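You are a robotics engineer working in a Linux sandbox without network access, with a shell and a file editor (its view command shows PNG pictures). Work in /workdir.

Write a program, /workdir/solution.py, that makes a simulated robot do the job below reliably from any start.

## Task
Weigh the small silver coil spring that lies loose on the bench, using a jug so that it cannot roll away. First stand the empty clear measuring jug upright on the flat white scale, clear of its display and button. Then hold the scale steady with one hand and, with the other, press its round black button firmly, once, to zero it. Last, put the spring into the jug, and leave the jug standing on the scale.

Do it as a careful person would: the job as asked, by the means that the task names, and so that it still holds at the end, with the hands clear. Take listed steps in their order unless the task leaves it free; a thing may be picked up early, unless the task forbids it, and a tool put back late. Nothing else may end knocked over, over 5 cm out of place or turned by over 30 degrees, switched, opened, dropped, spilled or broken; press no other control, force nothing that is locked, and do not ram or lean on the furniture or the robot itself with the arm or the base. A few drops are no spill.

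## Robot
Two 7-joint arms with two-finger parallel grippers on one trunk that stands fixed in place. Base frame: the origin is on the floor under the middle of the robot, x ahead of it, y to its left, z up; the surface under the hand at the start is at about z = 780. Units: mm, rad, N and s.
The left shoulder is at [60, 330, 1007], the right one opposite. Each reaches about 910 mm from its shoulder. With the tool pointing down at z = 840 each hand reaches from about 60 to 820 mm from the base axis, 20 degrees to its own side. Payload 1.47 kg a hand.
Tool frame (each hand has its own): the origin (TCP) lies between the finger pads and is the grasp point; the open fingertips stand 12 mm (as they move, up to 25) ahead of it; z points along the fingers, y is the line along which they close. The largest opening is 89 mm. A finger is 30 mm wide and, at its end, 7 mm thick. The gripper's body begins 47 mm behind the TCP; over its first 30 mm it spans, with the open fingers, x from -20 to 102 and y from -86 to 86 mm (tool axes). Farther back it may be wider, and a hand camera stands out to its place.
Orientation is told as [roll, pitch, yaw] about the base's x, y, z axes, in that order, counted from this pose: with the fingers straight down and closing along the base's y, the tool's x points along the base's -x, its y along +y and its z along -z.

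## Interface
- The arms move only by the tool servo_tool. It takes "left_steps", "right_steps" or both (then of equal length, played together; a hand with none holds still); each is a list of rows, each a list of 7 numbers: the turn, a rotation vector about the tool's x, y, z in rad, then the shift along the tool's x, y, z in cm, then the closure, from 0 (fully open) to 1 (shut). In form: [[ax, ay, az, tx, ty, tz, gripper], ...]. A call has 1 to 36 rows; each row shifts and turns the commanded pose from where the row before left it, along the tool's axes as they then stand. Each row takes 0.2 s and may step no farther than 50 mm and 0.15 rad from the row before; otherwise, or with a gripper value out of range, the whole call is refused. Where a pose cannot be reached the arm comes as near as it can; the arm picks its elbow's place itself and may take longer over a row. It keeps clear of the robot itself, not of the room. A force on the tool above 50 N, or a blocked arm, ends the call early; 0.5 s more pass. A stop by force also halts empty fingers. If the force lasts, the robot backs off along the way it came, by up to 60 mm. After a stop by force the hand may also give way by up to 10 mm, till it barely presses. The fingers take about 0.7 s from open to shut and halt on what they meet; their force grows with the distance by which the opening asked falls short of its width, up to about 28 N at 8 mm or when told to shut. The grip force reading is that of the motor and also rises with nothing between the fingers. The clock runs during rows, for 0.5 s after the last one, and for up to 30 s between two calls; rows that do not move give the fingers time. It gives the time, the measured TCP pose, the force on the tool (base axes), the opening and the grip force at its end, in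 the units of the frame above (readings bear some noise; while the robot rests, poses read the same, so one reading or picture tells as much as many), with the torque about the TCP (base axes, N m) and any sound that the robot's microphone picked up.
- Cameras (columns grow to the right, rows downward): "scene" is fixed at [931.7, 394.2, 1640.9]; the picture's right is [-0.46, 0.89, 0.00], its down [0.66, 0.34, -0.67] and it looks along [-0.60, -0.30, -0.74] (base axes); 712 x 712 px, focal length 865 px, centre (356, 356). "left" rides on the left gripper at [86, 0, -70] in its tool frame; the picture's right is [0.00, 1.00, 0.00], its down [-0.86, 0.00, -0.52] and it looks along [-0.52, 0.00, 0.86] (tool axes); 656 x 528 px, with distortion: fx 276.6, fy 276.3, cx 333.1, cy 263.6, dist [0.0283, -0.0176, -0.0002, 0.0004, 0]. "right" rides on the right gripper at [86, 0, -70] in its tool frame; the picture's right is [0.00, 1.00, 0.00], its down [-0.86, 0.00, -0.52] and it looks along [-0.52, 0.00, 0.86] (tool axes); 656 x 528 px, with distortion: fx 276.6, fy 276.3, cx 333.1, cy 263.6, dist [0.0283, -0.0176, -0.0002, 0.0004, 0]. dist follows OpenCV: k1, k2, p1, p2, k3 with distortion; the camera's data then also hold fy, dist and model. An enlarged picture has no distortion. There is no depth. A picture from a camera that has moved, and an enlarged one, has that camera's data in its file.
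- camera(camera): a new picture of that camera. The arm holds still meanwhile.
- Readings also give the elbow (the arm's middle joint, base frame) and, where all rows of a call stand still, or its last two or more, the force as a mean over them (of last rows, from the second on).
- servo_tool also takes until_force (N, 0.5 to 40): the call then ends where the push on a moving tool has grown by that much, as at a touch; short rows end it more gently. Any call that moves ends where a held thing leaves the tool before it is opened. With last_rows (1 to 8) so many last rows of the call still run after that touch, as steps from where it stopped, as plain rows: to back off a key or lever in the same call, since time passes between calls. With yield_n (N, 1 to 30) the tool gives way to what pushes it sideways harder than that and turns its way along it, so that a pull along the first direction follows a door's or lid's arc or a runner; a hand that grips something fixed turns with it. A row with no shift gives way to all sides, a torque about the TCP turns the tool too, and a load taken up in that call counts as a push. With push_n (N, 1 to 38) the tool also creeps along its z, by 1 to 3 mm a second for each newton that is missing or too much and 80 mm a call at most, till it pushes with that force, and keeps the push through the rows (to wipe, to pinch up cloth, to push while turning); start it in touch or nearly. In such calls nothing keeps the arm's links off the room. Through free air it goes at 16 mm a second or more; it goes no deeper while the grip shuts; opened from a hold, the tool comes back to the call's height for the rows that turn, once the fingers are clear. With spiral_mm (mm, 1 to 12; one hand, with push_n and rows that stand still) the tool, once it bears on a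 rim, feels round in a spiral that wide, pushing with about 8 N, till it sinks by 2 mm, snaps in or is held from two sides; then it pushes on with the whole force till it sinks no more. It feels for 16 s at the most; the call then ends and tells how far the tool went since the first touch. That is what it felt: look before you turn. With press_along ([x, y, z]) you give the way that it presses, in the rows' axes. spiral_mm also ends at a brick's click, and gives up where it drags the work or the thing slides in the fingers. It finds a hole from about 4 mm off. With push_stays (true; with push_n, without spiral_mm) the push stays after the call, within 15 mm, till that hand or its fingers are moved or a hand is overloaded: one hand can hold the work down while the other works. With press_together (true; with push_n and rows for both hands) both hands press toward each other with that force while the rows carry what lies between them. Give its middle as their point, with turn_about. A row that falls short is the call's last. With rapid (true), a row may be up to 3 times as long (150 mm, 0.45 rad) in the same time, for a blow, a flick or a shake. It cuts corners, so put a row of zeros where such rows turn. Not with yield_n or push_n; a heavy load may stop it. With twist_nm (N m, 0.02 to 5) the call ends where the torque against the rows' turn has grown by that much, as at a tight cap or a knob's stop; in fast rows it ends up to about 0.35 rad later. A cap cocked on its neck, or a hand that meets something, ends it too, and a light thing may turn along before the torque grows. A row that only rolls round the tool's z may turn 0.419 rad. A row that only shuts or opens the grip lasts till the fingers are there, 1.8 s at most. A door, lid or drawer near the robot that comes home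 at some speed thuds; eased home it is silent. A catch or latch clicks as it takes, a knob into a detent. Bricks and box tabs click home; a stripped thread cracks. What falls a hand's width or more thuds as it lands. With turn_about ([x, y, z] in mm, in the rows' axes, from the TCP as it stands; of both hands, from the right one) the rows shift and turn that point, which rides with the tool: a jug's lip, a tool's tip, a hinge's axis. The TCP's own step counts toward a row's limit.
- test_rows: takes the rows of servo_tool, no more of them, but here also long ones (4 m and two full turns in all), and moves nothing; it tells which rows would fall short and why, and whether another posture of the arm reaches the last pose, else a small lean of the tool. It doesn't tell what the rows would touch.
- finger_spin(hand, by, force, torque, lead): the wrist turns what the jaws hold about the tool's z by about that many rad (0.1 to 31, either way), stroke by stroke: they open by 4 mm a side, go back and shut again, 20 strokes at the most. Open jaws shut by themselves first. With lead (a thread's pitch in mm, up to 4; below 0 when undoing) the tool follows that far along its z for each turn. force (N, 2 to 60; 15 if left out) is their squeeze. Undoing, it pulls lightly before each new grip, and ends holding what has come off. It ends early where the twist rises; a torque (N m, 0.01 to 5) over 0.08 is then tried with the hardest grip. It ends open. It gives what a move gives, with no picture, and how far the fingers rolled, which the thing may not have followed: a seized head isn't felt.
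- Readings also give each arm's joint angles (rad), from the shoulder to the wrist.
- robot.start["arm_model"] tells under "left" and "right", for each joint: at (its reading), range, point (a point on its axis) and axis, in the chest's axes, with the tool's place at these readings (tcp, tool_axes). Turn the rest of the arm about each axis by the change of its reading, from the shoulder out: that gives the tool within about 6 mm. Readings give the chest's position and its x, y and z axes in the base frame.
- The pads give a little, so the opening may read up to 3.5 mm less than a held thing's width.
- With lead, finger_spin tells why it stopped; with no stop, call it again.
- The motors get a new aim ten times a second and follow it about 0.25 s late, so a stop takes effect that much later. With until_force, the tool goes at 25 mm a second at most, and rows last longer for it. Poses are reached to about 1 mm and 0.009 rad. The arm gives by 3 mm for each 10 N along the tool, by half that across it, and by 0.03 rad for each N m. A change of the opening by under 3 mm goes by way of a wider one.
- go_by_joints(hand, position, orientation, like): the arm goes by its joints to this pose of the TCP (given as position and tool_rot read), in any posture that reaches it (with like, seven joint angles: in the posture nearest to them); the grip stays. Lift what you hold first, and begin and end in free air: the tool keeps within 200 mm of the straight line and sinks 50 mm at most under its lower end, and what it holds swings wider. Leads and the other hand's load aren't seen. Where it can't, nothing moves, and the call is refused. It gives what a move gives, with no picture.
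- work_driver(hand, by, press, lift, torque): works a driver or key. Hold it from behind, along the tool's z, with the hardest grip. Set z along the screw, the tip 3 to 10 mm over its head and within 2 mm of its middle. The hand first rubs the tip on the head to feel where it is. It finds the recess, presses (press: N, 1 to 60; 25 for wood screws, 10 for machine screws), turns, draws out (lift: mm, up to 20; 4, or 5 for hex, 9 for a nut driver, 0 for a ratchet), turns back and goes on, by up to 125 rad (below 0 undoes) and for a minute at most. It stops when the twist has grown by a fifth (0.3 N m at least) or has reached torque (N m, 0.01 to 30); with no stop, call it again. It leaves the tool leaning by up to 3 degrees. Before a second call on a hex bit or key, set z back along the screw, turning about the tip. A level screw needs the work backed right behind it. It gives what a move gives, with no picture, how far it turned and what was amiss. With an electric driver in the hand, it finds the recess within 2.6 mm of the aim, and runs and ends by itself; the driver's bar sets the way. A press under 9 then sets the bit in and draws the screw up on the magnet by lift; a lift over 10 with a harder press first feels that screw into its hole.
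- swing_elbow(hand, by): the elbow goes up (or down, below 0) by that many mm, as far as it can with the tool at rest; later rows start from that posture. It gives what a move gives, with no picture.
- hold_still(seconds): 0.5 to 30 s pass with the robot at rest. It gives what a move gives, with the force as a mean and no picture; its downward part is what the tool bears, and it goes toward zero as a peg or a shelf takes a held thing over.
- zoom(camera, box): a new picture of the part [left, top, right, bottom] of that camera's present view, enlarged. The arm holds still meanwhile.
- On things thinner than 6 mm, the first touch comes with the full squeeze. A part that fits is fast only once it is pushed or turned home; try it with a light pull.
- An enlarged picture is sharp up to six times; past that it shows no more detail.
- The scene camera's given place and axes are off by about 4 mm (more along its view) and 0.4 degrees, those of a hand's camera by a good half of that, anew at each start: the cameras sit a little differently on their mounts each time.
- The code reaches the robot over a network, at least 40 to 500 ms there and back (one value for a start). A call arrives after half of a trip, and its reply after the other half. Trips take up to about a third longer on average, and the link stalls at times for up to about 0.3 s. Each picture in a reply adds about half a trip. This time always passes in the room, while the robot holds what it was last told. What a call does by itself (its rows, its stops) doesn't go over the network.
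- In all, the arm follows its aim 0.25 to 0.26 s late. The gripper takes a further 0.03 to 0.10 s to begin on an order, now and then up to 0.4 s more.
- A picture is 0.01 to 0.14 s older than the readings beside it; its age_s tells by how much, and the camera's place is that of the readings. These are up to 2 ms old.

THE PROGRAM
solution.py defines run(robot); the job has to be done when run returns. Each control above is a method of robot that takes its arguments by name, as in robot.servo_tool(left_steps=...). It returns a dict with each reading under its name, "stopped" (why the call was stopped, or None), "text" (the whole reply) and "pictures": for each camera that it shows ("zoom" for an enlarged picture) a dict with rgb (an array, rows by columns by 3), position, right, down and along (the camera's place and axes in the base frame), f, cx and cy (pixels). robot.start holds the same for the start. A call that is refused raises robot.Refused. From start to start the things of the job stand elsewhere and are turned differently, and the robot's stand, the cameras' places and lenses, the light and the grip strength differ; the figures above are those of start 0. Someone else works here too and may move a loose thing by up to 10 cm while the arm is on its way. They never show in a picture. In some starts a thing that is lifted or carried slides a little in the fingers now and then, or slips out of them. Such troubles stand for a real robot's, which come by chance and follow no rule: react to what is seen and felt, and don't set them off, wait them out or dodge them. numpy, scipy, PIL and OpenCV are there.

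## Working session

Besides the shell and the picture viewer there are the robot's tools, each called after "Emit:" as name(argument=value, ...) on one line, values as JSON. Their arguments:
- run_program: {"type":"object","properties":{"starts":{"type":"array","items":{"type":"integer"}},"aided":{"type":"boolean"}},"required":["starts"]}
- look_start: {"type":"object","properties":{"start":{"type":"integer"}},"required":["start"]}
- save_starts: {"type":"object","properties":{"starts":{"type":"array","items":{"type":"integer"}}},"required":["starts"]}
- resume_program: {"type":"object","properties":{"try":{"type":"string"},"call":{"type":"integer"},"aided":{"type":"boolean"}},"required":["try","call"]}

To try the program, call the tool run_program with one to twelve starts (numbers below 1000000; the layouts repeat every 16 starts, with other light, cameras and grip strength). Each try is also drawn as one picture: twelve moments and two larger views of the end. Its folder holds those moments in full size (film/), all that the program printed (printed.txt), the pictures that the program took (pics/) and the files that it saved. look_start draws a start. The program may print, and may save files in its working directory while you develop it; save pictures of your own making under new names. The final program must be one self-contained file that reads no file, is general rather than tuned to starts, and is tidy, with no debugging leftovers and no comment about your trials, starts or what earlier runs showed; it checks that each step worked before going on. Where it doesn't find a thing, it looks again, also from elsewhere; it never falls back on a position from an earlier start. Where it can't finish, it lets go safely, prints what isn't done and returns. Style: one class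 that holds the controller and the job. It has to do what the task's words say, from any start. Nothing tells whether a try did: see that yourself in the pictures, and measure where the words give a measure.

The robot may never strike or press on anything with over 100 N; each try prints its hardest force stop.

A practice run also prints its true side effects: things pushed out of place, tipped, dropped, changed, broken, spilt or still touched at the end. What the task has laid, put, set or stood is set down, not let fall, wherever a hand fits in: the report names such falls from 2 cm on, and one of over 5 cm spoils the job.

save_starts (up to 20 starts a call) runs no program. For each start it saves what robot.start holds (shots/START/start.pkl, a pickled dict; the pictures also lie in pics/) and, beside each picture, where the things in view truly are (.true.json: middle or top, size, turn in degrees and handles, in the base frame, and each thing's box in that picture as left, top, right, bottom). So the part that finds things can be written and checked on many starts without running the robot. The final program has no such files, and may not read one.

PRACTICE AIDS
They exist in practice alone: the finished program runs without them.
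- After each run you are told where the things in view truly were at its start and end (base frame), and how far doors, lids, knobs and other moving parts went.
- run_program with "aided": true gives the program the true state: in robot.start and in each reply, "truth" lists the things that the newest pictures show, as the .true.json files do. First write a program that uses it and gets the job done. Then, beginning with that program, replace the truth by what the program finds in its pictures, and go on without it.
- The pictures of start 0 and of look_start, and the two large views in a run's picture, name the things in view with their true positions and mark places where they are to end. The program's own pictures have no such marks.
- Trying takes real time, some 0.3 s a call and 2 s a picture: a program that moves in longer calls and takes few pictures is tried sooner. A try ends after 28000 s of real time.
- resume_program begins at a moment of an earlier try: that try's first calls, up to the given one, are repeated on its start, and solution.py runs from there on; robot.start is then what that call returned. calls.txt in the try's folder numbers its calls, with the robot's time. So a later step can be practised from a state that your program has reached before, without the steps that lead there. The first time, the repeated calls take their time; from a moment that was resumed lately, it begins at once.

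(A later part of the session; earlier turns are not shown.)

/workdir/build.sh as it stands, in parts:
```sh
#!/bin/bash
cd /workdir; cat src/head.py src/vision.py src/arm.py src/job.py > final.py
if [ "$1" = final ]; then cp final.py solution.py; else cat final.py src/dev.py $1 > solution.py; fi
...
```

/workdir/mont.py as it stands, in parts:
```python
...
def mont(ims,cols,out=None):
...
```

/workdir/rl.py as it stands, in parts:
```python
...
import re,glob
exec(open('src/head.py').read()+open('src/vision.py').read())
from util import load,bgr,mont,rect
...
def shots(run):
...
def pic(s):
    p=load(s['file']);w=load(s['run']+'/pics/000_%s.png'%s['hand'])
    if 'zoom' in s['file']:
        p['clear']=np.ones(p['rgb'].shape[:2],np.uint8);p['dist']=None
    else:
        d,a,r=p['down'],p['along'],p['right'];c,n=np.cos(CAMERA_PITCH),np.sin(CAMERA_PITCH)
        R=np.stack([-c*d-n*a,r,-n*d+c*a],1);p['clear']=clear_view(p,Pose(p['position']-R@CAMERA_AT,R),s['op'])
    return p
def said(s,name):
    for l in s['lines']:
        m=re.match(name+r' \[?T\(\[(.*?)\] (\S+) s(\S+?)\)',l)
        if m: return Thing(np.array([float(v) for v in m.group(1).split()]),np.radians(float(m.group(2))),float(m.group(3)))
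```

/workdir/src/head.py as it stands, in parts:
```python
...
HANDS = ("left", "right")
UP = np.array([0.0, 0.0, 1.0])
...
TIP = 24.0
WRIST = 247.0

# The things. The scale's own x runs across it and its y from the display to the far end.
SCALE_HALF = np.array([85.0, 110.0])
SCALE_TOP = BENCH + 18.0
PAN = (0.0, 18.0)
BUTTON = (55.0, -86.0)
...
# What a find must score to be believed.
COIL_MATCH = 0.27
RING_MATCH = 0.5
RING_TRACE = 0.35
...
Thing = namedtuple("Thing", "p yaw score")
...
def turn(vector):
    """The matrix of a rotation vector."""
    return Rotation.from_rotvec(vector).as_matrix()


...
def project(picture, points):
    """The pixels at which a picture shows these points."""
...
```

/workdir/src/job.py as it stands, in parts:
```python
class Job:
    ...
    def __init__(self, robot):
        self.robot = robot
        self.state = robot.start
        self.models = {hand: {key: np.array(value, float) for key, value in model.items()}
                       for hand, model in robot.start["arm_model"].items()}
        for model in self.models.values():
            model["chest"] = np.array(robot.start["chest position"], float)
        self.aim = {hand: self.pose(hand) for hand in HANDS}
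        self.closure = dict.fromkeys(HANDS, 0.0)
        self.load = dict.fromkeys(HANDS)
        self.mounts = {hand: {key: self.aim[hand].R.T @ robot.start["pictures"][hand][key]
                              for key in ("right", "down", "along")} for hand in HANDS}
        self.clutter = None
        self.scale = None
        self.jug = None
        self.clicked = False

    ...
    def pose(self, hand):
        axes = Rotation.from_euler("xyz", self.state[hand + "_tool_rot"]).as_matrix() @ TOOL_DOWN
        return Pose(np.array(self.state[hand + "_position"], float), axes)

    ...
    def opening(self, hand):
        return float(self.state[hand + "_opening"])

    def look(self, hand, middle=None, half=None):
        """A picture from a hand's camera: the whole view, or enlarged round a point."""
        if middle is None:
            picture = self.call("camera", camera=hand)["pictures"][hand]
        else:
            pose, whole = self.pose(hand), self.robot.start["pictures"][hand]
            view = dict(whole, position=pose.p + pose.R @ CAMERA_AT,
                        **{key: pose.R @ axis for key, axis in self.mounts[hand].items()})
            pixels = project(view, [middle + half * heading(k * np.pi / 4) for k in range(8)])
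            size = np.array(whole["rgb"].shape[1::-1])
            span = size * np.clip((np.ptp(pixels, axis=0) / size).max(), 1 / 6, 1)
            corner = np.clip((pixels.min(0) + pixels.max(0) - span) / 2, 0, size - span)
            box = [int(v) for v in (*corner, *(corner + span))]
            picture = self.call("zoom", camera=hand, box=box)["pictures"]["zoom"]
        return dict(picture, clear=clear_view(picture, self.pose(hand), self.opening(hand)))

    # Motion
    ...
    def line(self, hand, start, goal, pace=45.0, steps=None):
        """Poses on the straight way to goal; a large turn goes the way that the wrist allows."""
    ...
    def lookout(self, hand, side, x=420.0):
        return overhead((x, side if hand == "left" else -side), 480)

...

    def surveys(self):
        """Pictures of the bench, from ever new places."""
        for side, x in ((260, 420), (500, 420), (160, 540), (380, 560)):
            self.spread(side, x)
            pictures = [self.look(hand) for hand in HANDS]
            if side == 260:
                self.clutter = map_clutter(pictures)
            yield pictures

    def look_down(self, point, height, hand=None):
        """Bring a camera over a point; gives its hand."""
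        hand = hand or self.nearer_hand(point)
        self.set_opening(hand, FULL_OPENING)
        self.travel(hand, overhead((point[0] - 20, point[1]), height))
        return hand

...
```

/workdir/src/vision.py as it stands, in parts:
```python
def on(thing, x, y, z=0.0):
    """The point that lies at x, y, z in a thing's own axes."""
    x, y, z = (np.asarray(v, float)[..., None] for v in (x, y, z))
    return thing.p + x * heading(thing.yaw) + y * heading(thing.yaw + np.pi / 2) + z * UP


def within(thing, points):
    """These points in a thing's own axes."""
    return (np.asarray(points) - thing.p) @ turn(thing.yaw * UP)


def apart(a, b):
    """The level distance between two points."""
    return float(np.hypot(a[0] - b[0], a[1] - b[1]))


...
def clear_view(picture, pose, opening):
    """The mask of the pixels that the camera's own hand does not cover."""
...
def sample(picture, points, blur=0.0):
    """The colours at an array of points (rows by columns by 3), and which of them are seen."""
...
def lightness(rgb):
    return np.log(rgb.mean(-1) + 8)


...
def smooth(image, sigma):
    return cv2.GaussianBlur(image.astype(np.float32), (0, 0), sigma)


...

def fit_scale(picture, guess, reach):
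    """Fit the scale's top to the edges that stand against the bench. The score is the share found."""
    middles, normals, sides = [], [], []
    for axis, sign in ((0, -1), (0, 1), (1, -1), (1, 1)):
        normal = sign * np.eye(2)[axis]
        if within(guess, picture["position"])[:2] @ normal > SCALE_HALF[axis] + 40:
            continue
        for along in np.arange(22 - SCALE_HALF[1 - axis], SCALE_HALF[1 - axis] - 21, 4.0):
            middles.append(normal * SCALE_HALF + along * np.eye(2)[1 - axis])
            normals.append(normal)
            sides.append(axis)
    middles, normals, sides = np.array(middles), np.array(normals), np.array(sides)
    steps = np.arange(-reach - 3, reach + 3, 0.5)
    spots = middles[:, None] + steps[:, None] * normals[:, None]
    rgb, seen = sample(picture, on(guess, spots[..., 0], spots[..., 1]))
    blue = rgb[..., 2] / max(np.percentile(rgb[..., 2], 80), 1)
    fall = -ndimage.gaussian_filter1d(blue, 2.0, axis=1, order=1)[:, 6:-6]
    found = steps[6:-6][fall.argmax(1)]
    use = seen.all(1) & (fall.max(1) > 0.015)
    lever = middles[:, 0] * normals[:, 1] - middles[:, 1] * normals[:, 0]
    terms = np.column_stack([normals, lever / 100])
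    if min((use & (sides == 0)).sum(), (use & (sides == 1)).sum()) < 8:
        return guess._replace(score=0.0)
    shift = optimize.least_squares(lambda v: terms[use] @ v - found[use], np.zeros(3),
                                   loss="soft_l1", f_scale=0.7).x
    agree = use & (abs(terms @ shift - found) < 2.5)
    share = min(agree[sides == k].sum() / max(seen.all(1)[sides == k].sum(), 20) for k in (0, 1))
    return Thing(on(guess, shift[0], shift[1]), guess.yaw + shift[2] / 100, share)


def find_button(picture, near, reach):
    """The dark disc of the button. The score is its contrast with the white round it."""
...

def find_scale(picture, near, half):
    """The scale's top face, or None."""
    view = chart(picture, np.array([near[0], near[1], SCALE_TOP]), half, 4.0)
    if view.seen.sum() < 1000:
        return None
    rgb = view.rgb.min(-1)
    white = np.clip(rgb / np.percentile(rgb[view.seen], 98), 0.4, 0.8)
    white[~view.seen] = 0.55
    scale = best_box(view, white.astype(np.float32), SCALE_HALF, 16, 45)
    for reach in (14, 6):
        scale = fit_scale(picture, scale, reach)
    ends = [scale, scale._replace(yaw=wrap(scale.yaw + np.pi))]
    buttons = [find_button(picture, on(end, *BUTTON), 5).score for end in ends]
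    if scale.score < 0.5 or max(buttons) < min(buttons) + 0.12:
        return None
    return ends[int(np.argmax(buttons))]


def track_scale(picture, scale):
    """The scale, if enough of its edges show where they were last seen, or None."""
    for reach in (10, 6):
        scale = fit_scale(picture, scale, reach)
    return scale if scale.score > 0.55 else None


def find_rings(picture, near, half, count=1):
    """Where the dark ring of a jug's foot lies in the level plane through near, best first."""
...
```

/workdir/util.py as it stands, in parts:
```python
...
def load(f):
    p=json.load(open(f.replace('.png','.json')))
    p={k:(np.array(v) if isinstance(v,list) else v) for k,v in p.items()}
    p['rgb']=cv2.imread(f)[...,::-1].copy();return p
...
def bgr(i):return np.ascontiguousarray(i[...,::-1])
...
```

View /workdir/m.png

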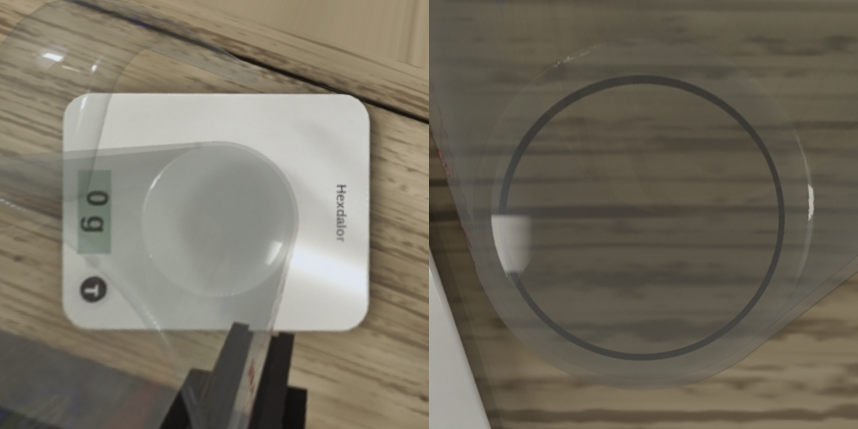

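```bash
cd /workdir && cat > t8.py <<'E'
exec(open('rl.py').read())
for run in sorted(glob.glob('runs/01[015]_start*')):
    o=[];S=shots(run);lv={}
    for s in S:
        b=[l for l in s['lines'] if l.startswith('find_button')]
        if len(b)==1:
            t=said(s,'find_button');o.append('btn %s %s s%.2f'%(s['hand'][0],(t.p-on(s['T']['scale'],*BUTTON))[:2],t.score))
        if said(s,'find_handle') and s['hand'] not in lv:
            p=pic(s);j=s['T']['jug'];zs=np.arange(-24,25,2)
            sc=np.array([find_rings(p,j.p+z*UP,15)[0].score for z in zs]);w=np.maximum(sc-0.6*sc.max(),0);lv[s['hand']]='%s dz %.0f'%(s['hand'][0],(w*zs).sum()/w.sum())
        t=said(s,'find_spring')
        if t and t.p[2]<795 and 'spring' in s['T']: sp='spr %s %s'%(s['hand'][0],(t.p-s['T']['spring'].p)[:2])
    print(run[5:],*lv.values(),*o,sp);sp=''
E
python3 t8.py; python3 -c "
from util import *
ims=[cv2.imread('shots/%d/pics/000_%s.png'%(s,h))[230:470,140:530] for s in range(0,8) for h in ('left','right')]
mont(ims,4,'m.png')"
```

```text
010_start0 l dz 3 r dz -1 btn l [7.5 5.3] s0.31 spr r [ 3.5 -4.5]
011_start1 l dz -6 btn l [3.7 5. ] s0.60 
011_start2 l dz 1 r dz -4 btn r [4.7 0.4] s0.77 spr r [-7.5  4.5]
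011_start3 l dz -1 r dz -4 btn r [-0.8 -3.7] s1.16 spr r [-2.  -2.5]
011_start4 l dz 1 btn r [-2.8  3.4] s0.71 
011_start5 l dz -5 btn l [0.6 0.1] s0.95 
011_start6 l dz 1 r dz -1 btn l [ 1.9 -3.4] s1.05 spr r [ 1.5 -0.5]
011_start7 l dz 1 r dz -1 btn r [ 1.4 -1.6] s1.00 spr r [ 3.  -0.5]
011_start8 l dz -5 r dz 2 btn r [ 2.9 -4.5] s0.55 spr r [-5.5 -1. ]
015_start1 l dz -6 
015_start2 l dz 1 r dz -4 spr r [-10.5   4. ]
```

View /workdir/m.png

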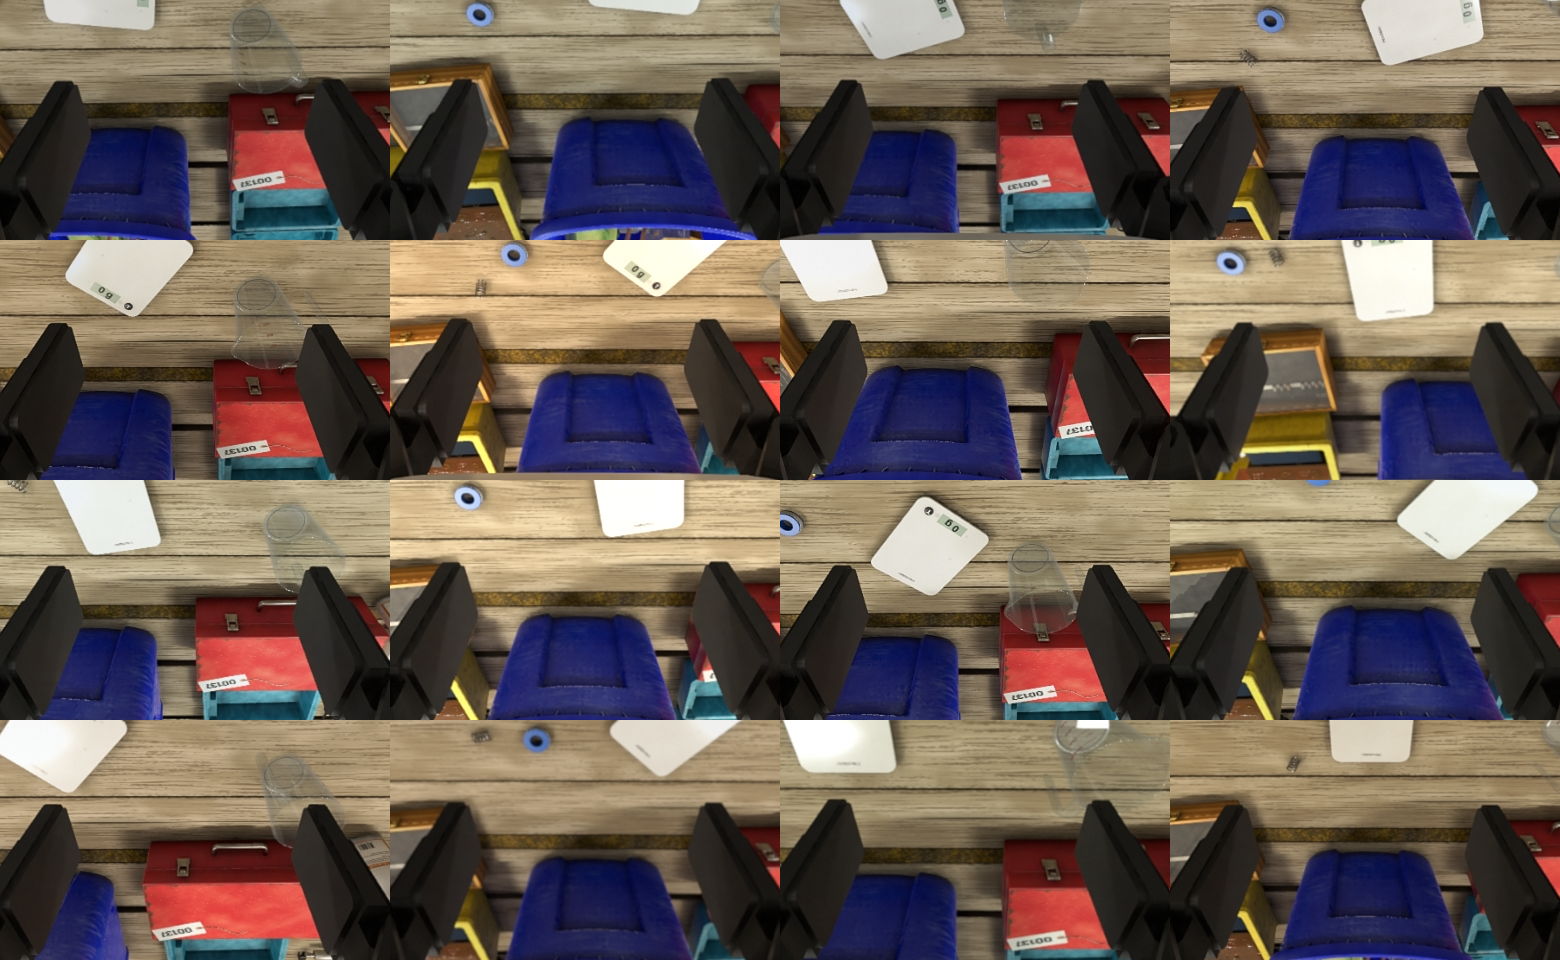

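```bash
cd /workdir && cat > t9.py <<'E'
exec(open('rl.py').read())
import pickle
# mean finger silhouette in normalised (undistorted) image coordinates
g=np.arange(-0.75,0.7501,0.002);v=np.arange(0.05,0.55,0.002)
U,V=np.meshgrid(g,v);acc=[]
for s in range(20):
    for h in HANDS:
        p=load('shots/%d/pics/000_%s.png'%(s,h));p['clear']=np.ones(p['rgb'].shape[:2],np.uint8)
        P=p['position']+100*(p['along']+U[...,None]*p['right']+V[...,None]*p['down'])
        acc.append(sample(p,P)[0])
m=np.median(acc,0);im=np.clip(m/160,0,1)**.6*255
im=bgr(im.astype(np.uint8));im=cv2.resize(im,None,fx=2,fy=2,interpolation=cv2.INTER_CUBIC)
for k in range(0,1500,50): cv2.line(im,(k,0),(k,8),(0,0,255));cv2.putText(im,'%.2f'%(k*.001-.75),(k-15,20),0,.33,(0,0,255)) if k%100==50 else 0
for k in range(0,500,50): cv2.line(im,(740,k),(760,k),(0,0,255));cv2.putText(im,'%.2f'%(k*.001+.05),(765,k+4),0,.33,(0,0,255))
cv2.imwrite('m.png',im)
print([round(load('shots/%d/pics/000_left.png'%s)['f']) for s in range(20)])
E
python3 t9.py
```

```text
[277, 277, 277, 277, 277, 277, 277, 277, 277, 277, 277, 277, 277, 277, 277, 277, 277, 277, 277, 277]
```

View /workdir/m.png

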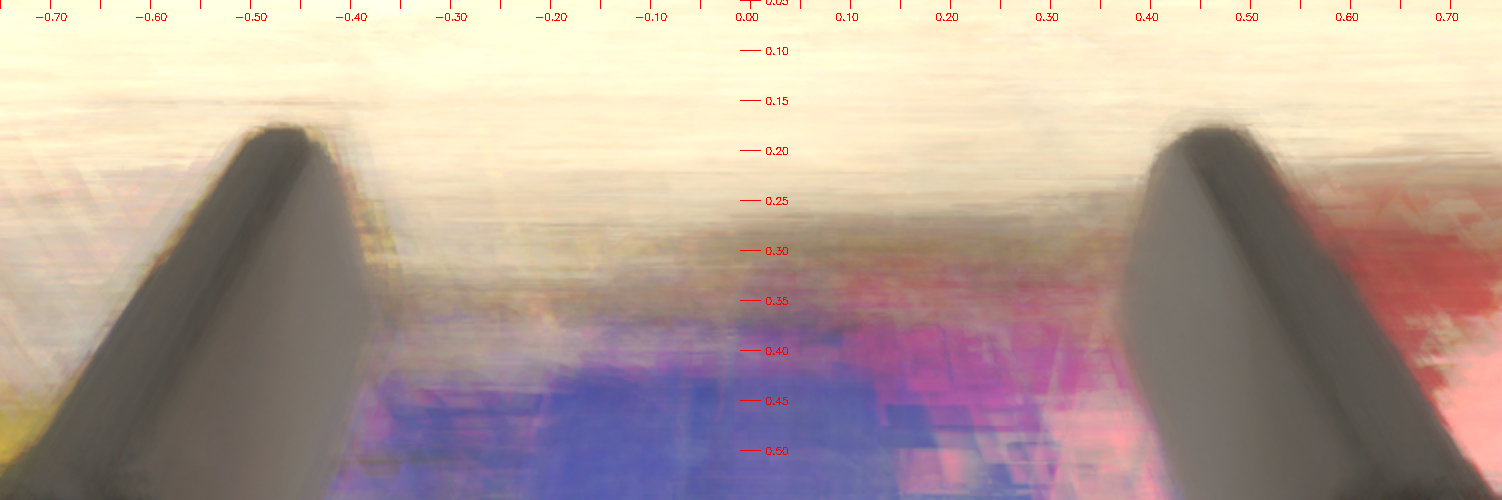

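```bash
cd /workdir && cat > t10.py <<'E'
exec(open('rl.py').read())
def edges(picture, guess, reach=10):
    middles, normals = [], []
    for axis, sign in ((0, -1), (0, 1), (1, -1), (1, 1)):
        normal = sign * np.eye(2)[axis]
        if within(guess, picture["position"])[:2] @ normal > SCALE_HALF[axis] + 10: continue
        for along in np.arange(22 - SCALE_HALF[1 - axis], SCALE_HALF[1 - axis] - 21, 6.0):
            middles.append(normal * SCALE_HALF + along * np.eye(2)[1 - axis]);normals.append(normal)
    middles, normals = np.array(middles), np.array(normals)
    steps = np.arange(-reach - 3, reach + 3, 0.25)
    spots = middles[:, None] + steps[:, None] * normals[:, None]
    rgb, seen = sample(picture, on(guess, spots[..., 0], spots[..., 1]))
    blue = rgb[..., 2] / max(np.percentile(rgb[..., 2], 80), 1)
    fall = -ndimage.gaussian_filter1d(blue, 3.0, axis=1, order=1)[:, 12:-12]
    f = steps[12:-12][fall.argmax(1)];use = seen.all(1) & (fall.max(1) > 0.01)
    m=(middles+f[:,None]*normals)[use];return on(guess,m[:,0],m[:,1]),normals[use]
OUT=np.array([(0.392,0.28),(0.405,0.21),(0.425,0.19),(0.445,0.177),(0.48,0.175),(0.505,0.19),(0.55,0.25),(0.60,0.322)])
def fingers(p):
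    g=np.arange(-0.75,0.7501,0.002);v=np.arange(0.05,0.45,0.002);U,V=np.meshgrid(g,v)
    im=lightness(sample(p,p['position']+100*(p['along']+U[...,None]*p['right']+V[...,None]*p['down']))[0])
    gy,gx=np.gradient(smooth(im,1.5));res=[]
    for sg in(-1,1):
        o=OUT*[sg,1];pts=np.concatenate([np.linspace(a,b,int(np.linalg.norm(b-a)/0.004)+1,endpoint=False) for a,b in zip(o,o[1:])])
        t=np.gradient(pts,axis=0);t/=np.linalg.norm(t,axis=1)[:,None];n=np.stack([t[:,1],-t[:,0]],1)*sg
        sh=np.arange(-30,31);c=np.rint((pts-[g[0],v[0]])/0.002).astype(int)
        X=c[:,0]+sh[None,:,None];Y=c[:,1]+sh[:,None,None]
        sc=np.tanh((gx[Y,X]*n[:,0]+gy[Y,X]*n[:,1])/0.15).mean(2);i,j=np.unravel_index(sc.argmax(),sc.shape);res.append((sh[j]*.002,sh[i]*.002,sc.max()))
    (ul,vl,a),(ur,vr,b)=res;Z=107
    dz=(ur-ul)/(2*.465)*Z
    return np.array([-(ul+ur)/2*Z,-(vl+vr)/2*Z+0.19*dz,dz]),min(a,b)
if __name__=='__main__':
  for run in sorted(glob.glob('runs/01[015]_start*')):
    S=shots(run)
    for h in HANDS:
        obs=[];poses=set()
        for s in S:
            t=said(s,'find_scale')
            if t and s['hand']==h:
                p=pic(s);key=tuple(np.round(p['position']/15))
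                if key in poses:continue
                poses.add(key);P,n=edges(p,t,7);obs.append((p,P,n));tr=s['T']['scale']
        if len(obs)<3: continue
        def res(v):
            r=[];sc=tr._replace(p=tr.p+[v[7],v[8],0],yaw=tr.yaw+v[9]/200)
            for p,P,n in obs:
                C=np.stack([p['right'],p['down'],p['along']],1);ray=(P-p['position'])@C*[1+v[6]/300,1+v[6]/300,1]
                ray=ray@turn(v[3:6]/300).T@C.T;o=p['position']+C@v[:3];Q=o+ray*((798-o[2])/ray[:,2:])
                r.append(((within(sc,Q)[:,:2]-n*SCALE_HALF)*n).sum(1)*.3)
            return np.concatenate(r+[v/[6,6,8,3,3,3,3,.4,.4,1]*.5])
        r=optimize.least_squares(res,np.zeros(10),loss='soft_l1',f_scale=.3);v=r.x
        p=load(run+'/pics/000_%s.png'%h);p['clear']=np.ones(p['rgb'].shape[:2],np.uint8)
        print(run[5:],h[0],len(obs),'dp',v[:3],'rot deg',np.degrees(v[3:6]/300).round(2).tolist(),'f%% %.1f'%(v[6]/3),'res %.2f'%(np.median(abs(r.fun))/.3),'| fingers',*fingers(p))
E
python3 t10.py
```

```text
010_start0 l 3 dp [0.2 3.5 5.7] rot deg [-0.17, 0.03, 0.34] f% 0.9 res 0.15 | fingers [-1.7  1.8  3.7] 0.3569556574941159
010_start0 r 5 dp [-3.3  3.2 -2.3] rot deg [0.27, 0.06, 0.07] f% 0.0 res 0.16 | fingers [-3.5  1.4 -1.2] 0.4252070887743833
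011_start1 r 5 dp [ 1.  -4.2 -6.7] rot deg [-0.53, 0.12, 0.34] f% -1.7 res 0.32 | fingers [ 0.3 -1.5  0.2] 0.5407522239306086
011_start2 l 5 dp [ 3.6 -0.2  1.7] rot deg [-0.18, -0.36, -0.34] f% 0.4 res 0.19 | fingers [ 1.6 -0.1  1.6] 0.6387143376879739
011_start2 r 3 dp [-0.8  0.5 -4.9] rot deg [-0.09, 0.11, -0.18] f% 0.2 res 0.12 | fingers [-0.3  0.5 -4.4] 0.5395053184944036
011_start3 l 4 dp [ 2.   2.6 -0.1] rot deg [0.22, -0.12, 0.01] f% 0.5 res 0.22 | fingers [ 1.7  0.6 -1.4] 0.32524352522712735
011_start3 r 3 dp [-7.1  0.4 -8.7] rot deg [0.11, 0.67, 0.17] f% -0.9 res 0.16 | fingers [-2.7 -1.1 -4.8] 0.5009412836667068
011_start4 l 6 dp [-1.5 -1.4  0.1] rot deg [-0.25, 0.51, 0.04] f% -0.0 res 0.23 | fingers [ 2.4 -1.1  1.4] 0.569237681445391
011_start5 l 6 dp [ 1.7 -0.5  1.1] rot deg [-0.14, -0.13, 0.07] f% 0.5 res 0.13 | fingers [ 0.5 -1.1  0.2] 0.708847146718072
011_start5 r 4 dp [-1.4 -0.7  0.6] rot deg [-0.22, 0.03, -0.1] f% 0.4 res 0.32 | fingers [-2.1 -2.  -1.4] 0.4110087897487592
011_start6 l 3 dp [2.6 0.7 2.6] rot deg [0.12, -0.1, 0.1] f% 0.5 res 0.11 | fingers [ 3.3 -0.5  2.1] 0.6453780016421441
011_start6 r 5 dp [-0.5 -0.2 -0.4] rot deg [-0.23, -0.02, -0.06] f% 0.3 res 0.21 | fingers [-0.7 -0.4 -1.2] 0.5608757162779168
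011_start7 l 5 dp [2.4 2.9 2.5] rot deg [0.09, -0.23, -0.19] f% 0.2 res 0.18 | fingers [1.8 1.2 2.1] 0.6779340785849398
011_start7 r 3 dp [-0.1  0.1 -2.7] rot deg [-0.06, 0.17, -0.07] f% -0.0 res 0.10 | fingers [ 0.5 -1.2 -2.1] 0.4623569610954379
011_start8 l 5 dp [ 2.8 -0.9  2.3] rot deg [-0.17, -0.46, -0.02] f% 0.4 res 0.24 | fingers [-0.  -1.   1.8] 0.607776584107302
011_start8 r 3 dp [ 1.1  0.4 -0.2] rot deg [-0.35, 0.1, -0.17] f% 0.2 res 0.11 | fingers [2.7 0.4 0.2] 0.49528810235087434
015_start2 l 3 dp [2.6 0.7 1.8] rot deg [-0.04, -0.27, -0.15] f% 0.4 res 0.12 | fingers [ 1.6 -0.1  1.6] 0.6387143376879739
015_start2 r 3 dp [-0.8  0.5 -5.2] rot deg [-0.11, 0.09, -0.12] f% 0.1 res 0.14 | fingers [-0.3  0.5 -4.4] 0.5395053184944036
```

```bash
cd /workdir && python3 - <<'E'
def rep(a,b):
    global s
    assert a in s,a
    s=s.replace(a,b)
s=open('src/head.py').read()
rep("WRIST = 247.0\n","""WRIST = 247.0

# The outline of an open fingertip, in the hand camera's axes (right, down, along).
FINGERTIP = np.array([(45.0, 32.2, 115), (44.1, 22.9, 109), (45.5, 20.3, 107), (47.6, 18.9, 107),
                      (51.4, 18.7, 107), (53.0, 20.0, 105), (53.9, 24.5, 98), (54.0, 29.0, 90)])
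""")
open('src/head.py','w').write(s)
s=open('src/vision.py').read()
rep('''def fit_scale(''','''def camera_offset(picture):
    """How far a hand's camera sits off its given place, told by where the open fingertips show."""
    axes = np.array([picture[key] for key in ("right", "down", "along")])
    offsets = np.mgrid[-7:7.1:0.5, -7:7.1:0.5, -11:11.1].reshape(3, -1).T
    outline = np.linspace(FINGERTIP[:-1], FINGERTIP[1:], 5, endpoint=False, axis=1).reshape(-1, 3)
    slope = np.dstack(np.gradient(smooth(lightness(picture["rgb"]), 1.0)))
    scores = []
    for side in (-1, 1):
        points = picture["position"] + (outline * (side, 1, 1) - offsets[:, None]) @ axes
        pixels = project(picture, points).astype(np.float32)
        outward = np.gradient(pixels[len(pixels) // 2], axis=0) * (-side, side)
        outward /= np.linalg.norm(outward, axis=1, keepdims=True)
        rise = (cv2.remap(slope, pixels, None, cv2.INTER_LINEAR) * outward).sum(-1)
        scores.append(np.tanh(rise / 0.25).mean(1))
    best = np.sum(scores, axis=0).argmax()
    return Thing(offsets[best] @ axes, 0.0, float(min(score[best] for score in scores)))


def fit_scale(''')
rep('''    terms = np.column_stack([normals, lever / 100])
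''','''    terms = np.column_stack([normals, lever / 100, (middles * normals).sum(1) / 100])
''')
rep('''    shift = optimize.least_squares(lambda v: terms[use] @ v - found[use], np.zeros(3),
                                   loss="soft_l1", f_scale=0.7).x
''','''    shift = optimize.least_squares(lambda v: np.append(terms[use] @ v - found[use], 0.7 * v[3]),
                                   np.zeros(4), loss="soft_l1", f_scale=0.7).x
''')
open('src/vision.py','w').write(s)
E
cat > t11.py <<'E'
exec(open('rl.py').read())
import time
R=[];ims=[]
for s in range(20):
    for h in HANDS:
        p=load('shots/%d/pics/000_%s.png'%(s,h));t0=time.time();o=camera_offset(p);A=np.array([p[k] for k in('right','down','along')])
        R.append([*(A@o.p),o.score*100]);im=cv2.resize(bgr(p['rgb']),None,fx=2,fy=2,interpolation=cv2.INTER_CUBIC)
        for sd in(-1,1):
            px=project(p,p['position']+o.p+(FINGERTIP*(sd,1,1)-2*(A@o.p))@A)*2+.5;cv2.polylines(im,[np.int32(px*16)],False,(0,255,0),1,cv2.LINE_AA,4)
        ims.append(np.hstack([im[595:725,310:490],im[595:725,840:1020]]))
R=np.array(R);print(R.mean(0),R.std(0),np.sort(R[:,3])[:6],time.time()-t0);print(R[:18].T)
mont(ims,5,'m.png')
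E
python3 t11.py
```

```text
[ 0.3 -0.3 -0.5 57.9] [ 1.6  1.6  2.9 15.2] [13.  16.9 33.  35.  37.9 39.2] 0.11267828941345215
[[  4.5  -3.5   0.5   0.5   1.5  -0.5   1.5  -2.5   2.   -0.5   0.5  -2.    3.5  -0.5   1.5   0.5  -0.    2.5]
 [ -1.    1.5   0.   -1.5  -0.    1.    1.   -1.   -1.    1.   -1.   -2.   -0.5   0.    1.5  -1.   -1.    0.5]
 [-10.   -1.   -5.    1.    2.   -4.   -1.   -4.    2.    4.    0.   -1.    2.   -1.    2.   -1.    2.    1. ]
 [ 16.9  54.7  54.2  54.9  71.3  64.1  39.2  62.2  64.5  60.8  79.   42.2  70.9  64.3  67.9  55.5  67.8  57.7]]
```

View /workdir/m.png

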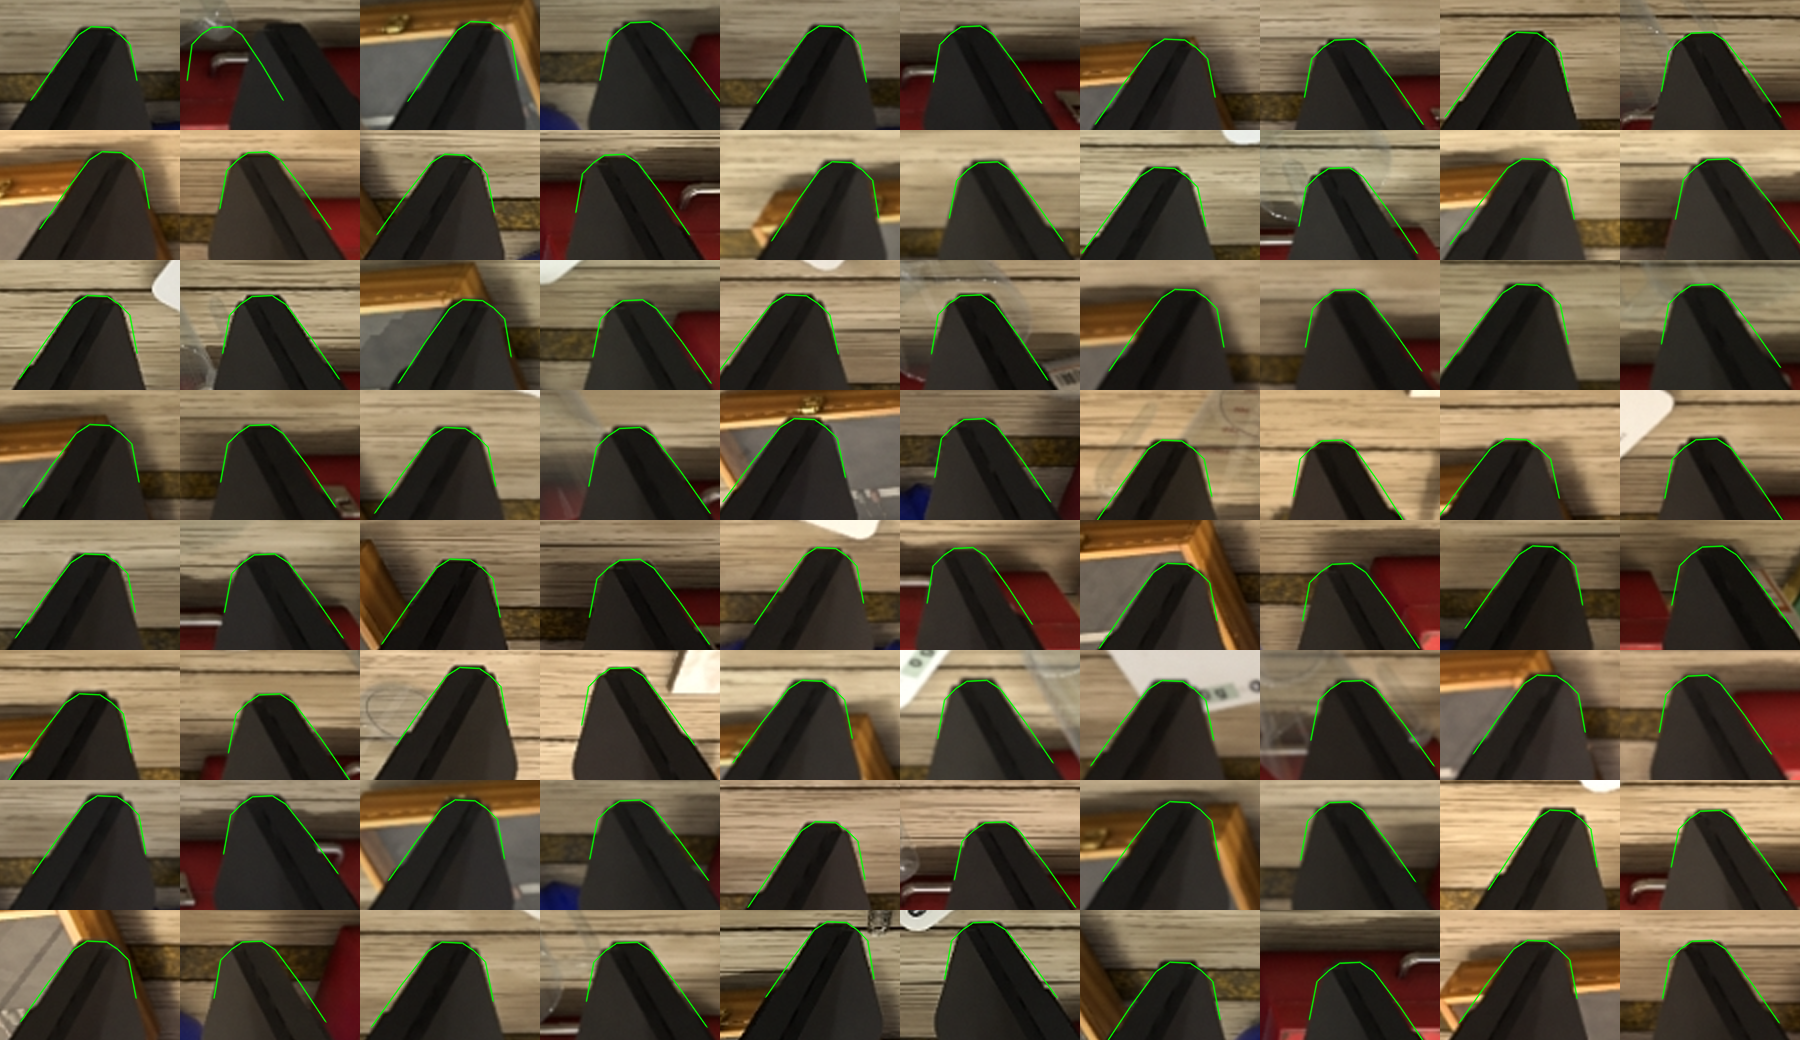

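```bash
cd /workdir && cat > t12.py <<'E'
exec(open('rl.py').read())
g=np.arange(0.33,0.68,0.001);v=np.arange(0.13,0.42,0.001);U,V=np.meshgrid(g,v);acc=[]
for s in range(20):
    for h in HANDS:
        p=load('shots/%d/pics/000_%s.png'%(s,h));p['clear']=np.ones(p['rgb'].shape[:2],np.uint8);o=camera_offset(p);A=np.array([p[k] for k in('right','down','along')])
        if o.score<.55: continue
        for sd in(-1,1):
            P=p['position']-o.p+105*(p['along']+sd*U[...,None]*p['right']+V[...,None]*p['down']);acc.append(np.log(sample(p,P)[0].max(-1)+8))
m=np.median(acc,0);im=np.uint8(np.clip((m-3.3)/2,0,1)*255);im=cv2.cvtColor(cv2.resize(im,None,fx=3,fy=3),cv2.COLOR_GRAY2BGR)
for u in np.arange(.35,.68,.025): cv2.line(im,(int((u-.33)*3000),0),(int((u-.33)*3000),870),(255,160,0));cv2.putText(im,'%.3f'%u,(int((u-.33)*3000),12),0,.4,(0,0,255))
for u in np.arange(.15,.42,.025): cv2.line(im,(0,int((u-.13)*3000)),(1050,int((u-.13)*3000)),(255,160,0));cv2.putText(im,'%.3f'%u,(0,int((u-.13)*3000)),0,.4,(0,0,255))
px=(FINGERTIP[:,:2]/FINGERTIP[:,2:]-[.33,.13])*3000;cv2.polylines(im,[np.int32(px)],False,(0,255,0))
cv2.imwrite('m.png',im)
E
python3 t12.py
```

```text
(no output)
```

View /workdir/m.png

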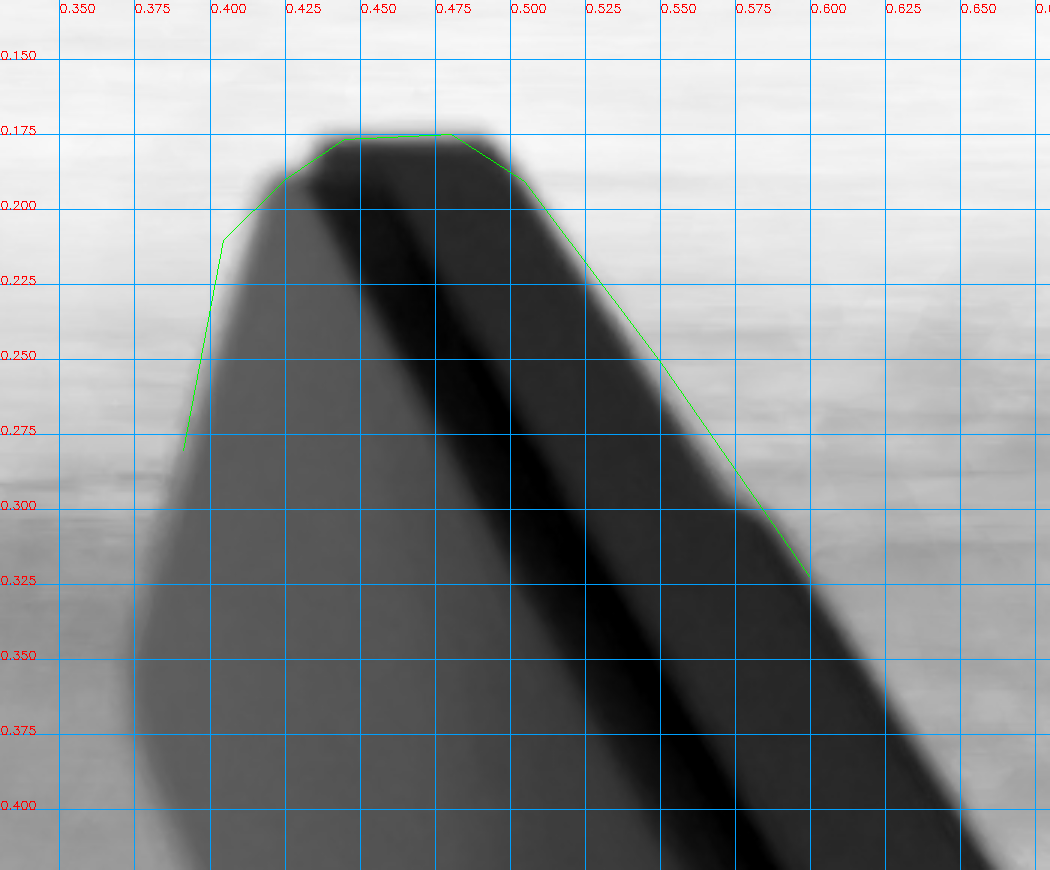

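```bash
cd /workdir && python3 - <<'E'
import numpy as np
def rep(a,b):
    global s
    assert a in s,a
    s=s.replace(a,b)
P=[(0.384,0.30,117),(0.40,0.245,112),(0.417,0.192,107),(0.437,0.177,107),(0.494,0.177,107),(0.53,0.232,100),(0.571,0.295,93)]
T=["(%.1f, %.1f, %d)"%((u-.001)*d,(v+.004)*d,d) for u,v,d in P]
s=open('src/head.py').read()
i=s.index("FINGERTIP = ");j=s.index("\n\n",i)
s=s[:i]+"FINGERTIP = np.array(["+", ".join(T[:4])+",\n                      "+", ".join(T[4:])+"])"+s[j:]
rep("COIL_MATCH = 0.27\n","FINGER_MATCH = 0.5\nCOIL_MATCH = 0.27\n")
open('src/head.py','w').write(s)
s=open('src/vision.py').read()
rep('smooth(lightness(picture["rgb"]), 1.0)))','smooth(np.log(picture["rgb"].max(-1) + 8.0), 1.0)))')
rep("np.tanh(rise / 0.25)","np.tanh(rise / 0.2)")
open('src/vision.py','w').write(s)
s=open('src/job.py').read()
rep("        self.clutter = None\n","        self.offsets = dict.fromkeys(HANDS, np.zeros(3))\n        self.clutter = None\n")
rep('''        return dict(picture, clear=clear_view(picture, self.pose(hand), self.opening(hand)))
''','''        picture = dict(picture, position=picture["position"] + self.pose(hand).R @ self.offsets[hand])
        return dict(picture, clear=clear_view(picture, self.pose(hand), self.opening(hand)))
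''')
rep('''    def surveys(self):''','''    def calibrate(self):
        """Correct each hand camera's place by its view of the fingertips."""
        for hand in HANDS:
            offset = camera_offset(self.robot.start["pictures"][hand])
            if offset.score < FINGER_MATCH:
                self.look_down(self.lookout(hand, 330, 640).p, 340, hand)
                offset = camera_offset(self.look(hand))
            if offset.score > FINGER_MATCH:
                self.offsets[hand] = self.pose(hand).R.T @ offset.p

    def surveys(self):''')
open('src/job.py','w').write(s)
E
python3 t11.py; cat >> rl.py <<'E'
_off={}
def cal(s):
    """picture with the finger calibration applied"""
    p=pic(s);k=(s['run'],s['hand'])
    if k not in _off:
        w=load(s['run']+'/pics/000_%s.png'%s['hand']);o=camera_offset(w);_off[k]=np.array([w[a] for a in('right','down','along')])@o.p
    if not hasattr(cal,'n'): cal.n=1
    p['position']=p['position']+_off[k]@np.array([p[a] for a in('right','down','along')]);return p
E
cat > t8.py <<'E'
exec(open('rl.py').read())
import json
print(json.load(open('runs/015_start1/pics/'+sorted(f for f in __import__('os').listdir('runs/015_start1/pics') if 'zoom.json' in f)[1])))
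for run in sorted(glob.glob('runs/01[015]_start*')):
    o=[];S=shots(run);lv=[];E=[];seen=set()
    for s in S:
        b=[l for l in s['lines'] if l.startswith('find_button')]
        if len(b)==1:
            tr=on(s['T']['scale'],*BUTTON);t=find_button(cal(s),tr,15);o.append('btn %s s%.2f'%((t.p-tr)[:2],t.score))
        if len(s['lines'])==1 and said(s,'find_rings') and said(s,'find_rings').score>.3 and len(lv)<3 and apart(said(s,'find_rings').p,s['T']['jug'].p)<15:
            p=cal(s);j=s['T']['jug'];zs=np.arange(-10,11,1)
            sc=np.array([find_rings(p,j.p+z*UP,12)[0].score for z in zs]);w=np.maximum(sc-0.8*sc.max(),0);lv.append('dz %.1f (%.2f)'%((w*zs).sum()/w.sum(),sc[10]))
        if any(l.startswith('find_scale') for l in s['lines']):
            p=cal(s);key=tuple(np.round(p['position']/15))
            if key in seen: continue
            seen.add(key);tr=s['T']['scale'];t=find_scale(p,tr.p+[5,3,0],150) or track_scale(p,tr._replace(p=tr.p+[3,2,0]))
            E.append('%.0f'%apart(t.p,tr.p) if t else '-')
    print(run[5:],*lv,*o,' scale',*E)
E
python3 t8.py
```

```text
[ 0.2  0.3  0.5 72.3] [ 1.4  1.6  2.6 12. ] [49.4 50.7 52.3 53.4 54.9 55.7] 0.10310173034667969
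[[-1.5 -3.   0.5  0.5  1.5  0.   1.5 -2.5  2.5 -0.5  0.5 -1.5  3.5 -0.5  2.   0.5 -0.   2.5]
 [ 2.   2.   0.5 -1.   0.5  1.5  1.  -0.5 -0.5  1.5 -0.5 -1.5  0.   0.5  2.  -0.5 -0.5  1. ]
 [ 4.  -0.  -5.   1.   2.  -4.  -1.  -3.   2.   4.   1.  -0.   3.   0.   3.  -1.   2.   1. ]
 [50.7 74.  69.2 55.7 88.1 75.  55.7 77.9 77.6 67.5 90.1 49.4 82.  75.1 84.  66.7 79.3 64.1]]
{'position': [522.2, 304.6, 1049.9], 'right': [0.3088, -0.9467, -0.0921], 'down': [-0.7992, -0.3108, 0.5144], 'along': [-0.5156, -0.0853, -0.8526], 'f': 915.7, 'cx': 461.3, 'cy': 528.6, 'age_s': 0.048}
010_start0 btn [3.  2.5] s0.94  scale 3 4 3 4 3 6 4 1
011_start1 dz -5.4 (0.74) dz -2.0 (0.98) dz -2.1 (0.83) btn [ -6.5 -11.5] s0.84  scale 3 3 - 4 3 2 2 -
011_start2 dz -1.4 (0.94) dz -1.5 (0.75) btn [ 2.5 -1.5] s0.81  scale 1 1 2 2 2 2 0
011_start3 dz -0.3 (0.93) dz -0.6 (0.93) dz -0.9 (0.97) btn [ 1. -2.] s1.16  scale 0 2 2 2 1 2 1
011_start4 dz -7.0 (0.54) dz -6.7 (0.57) btn [-1.   0.5] s0.78  scale 1 1 1 2 1 1 1
011_start5 dz -4.9 (0.76) dz -5.7 (0.74) dz -4.2 (0.77) btn [ 0.  -0.5] s0.97  scale 4 1 2 5 7 8 3 2 2 2
011_start6 dz -1.5 (0.92) dz -1.4 (0.90) btn [-1.5 -3. ] s1.07  scale 3 1 2 2 2 1 2 1
011_start7 dz -2.1 (0.97) dz -2.0 (0.94) btn [ 0.5 -1.5] s1.11  scale 2 1 2 2 2 2 1 1
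011_start8 dz -6.0 (0.76) dz -6.7 (0.67) dz -5.9 (0.65) btn [-1. -2.] s0.84  scale 3 3 2 2 0 2 1 2
015_start1 dz -1.5 (0.98) dz -3.3 (0.89) dz -2.2 (0.79)  scale 3 2 -
015_start2 dz -1.6 (0.92) dz -1.2 (0.73) dz -1.5 (0.90)  scale 1 1 2 1 - - 0
```

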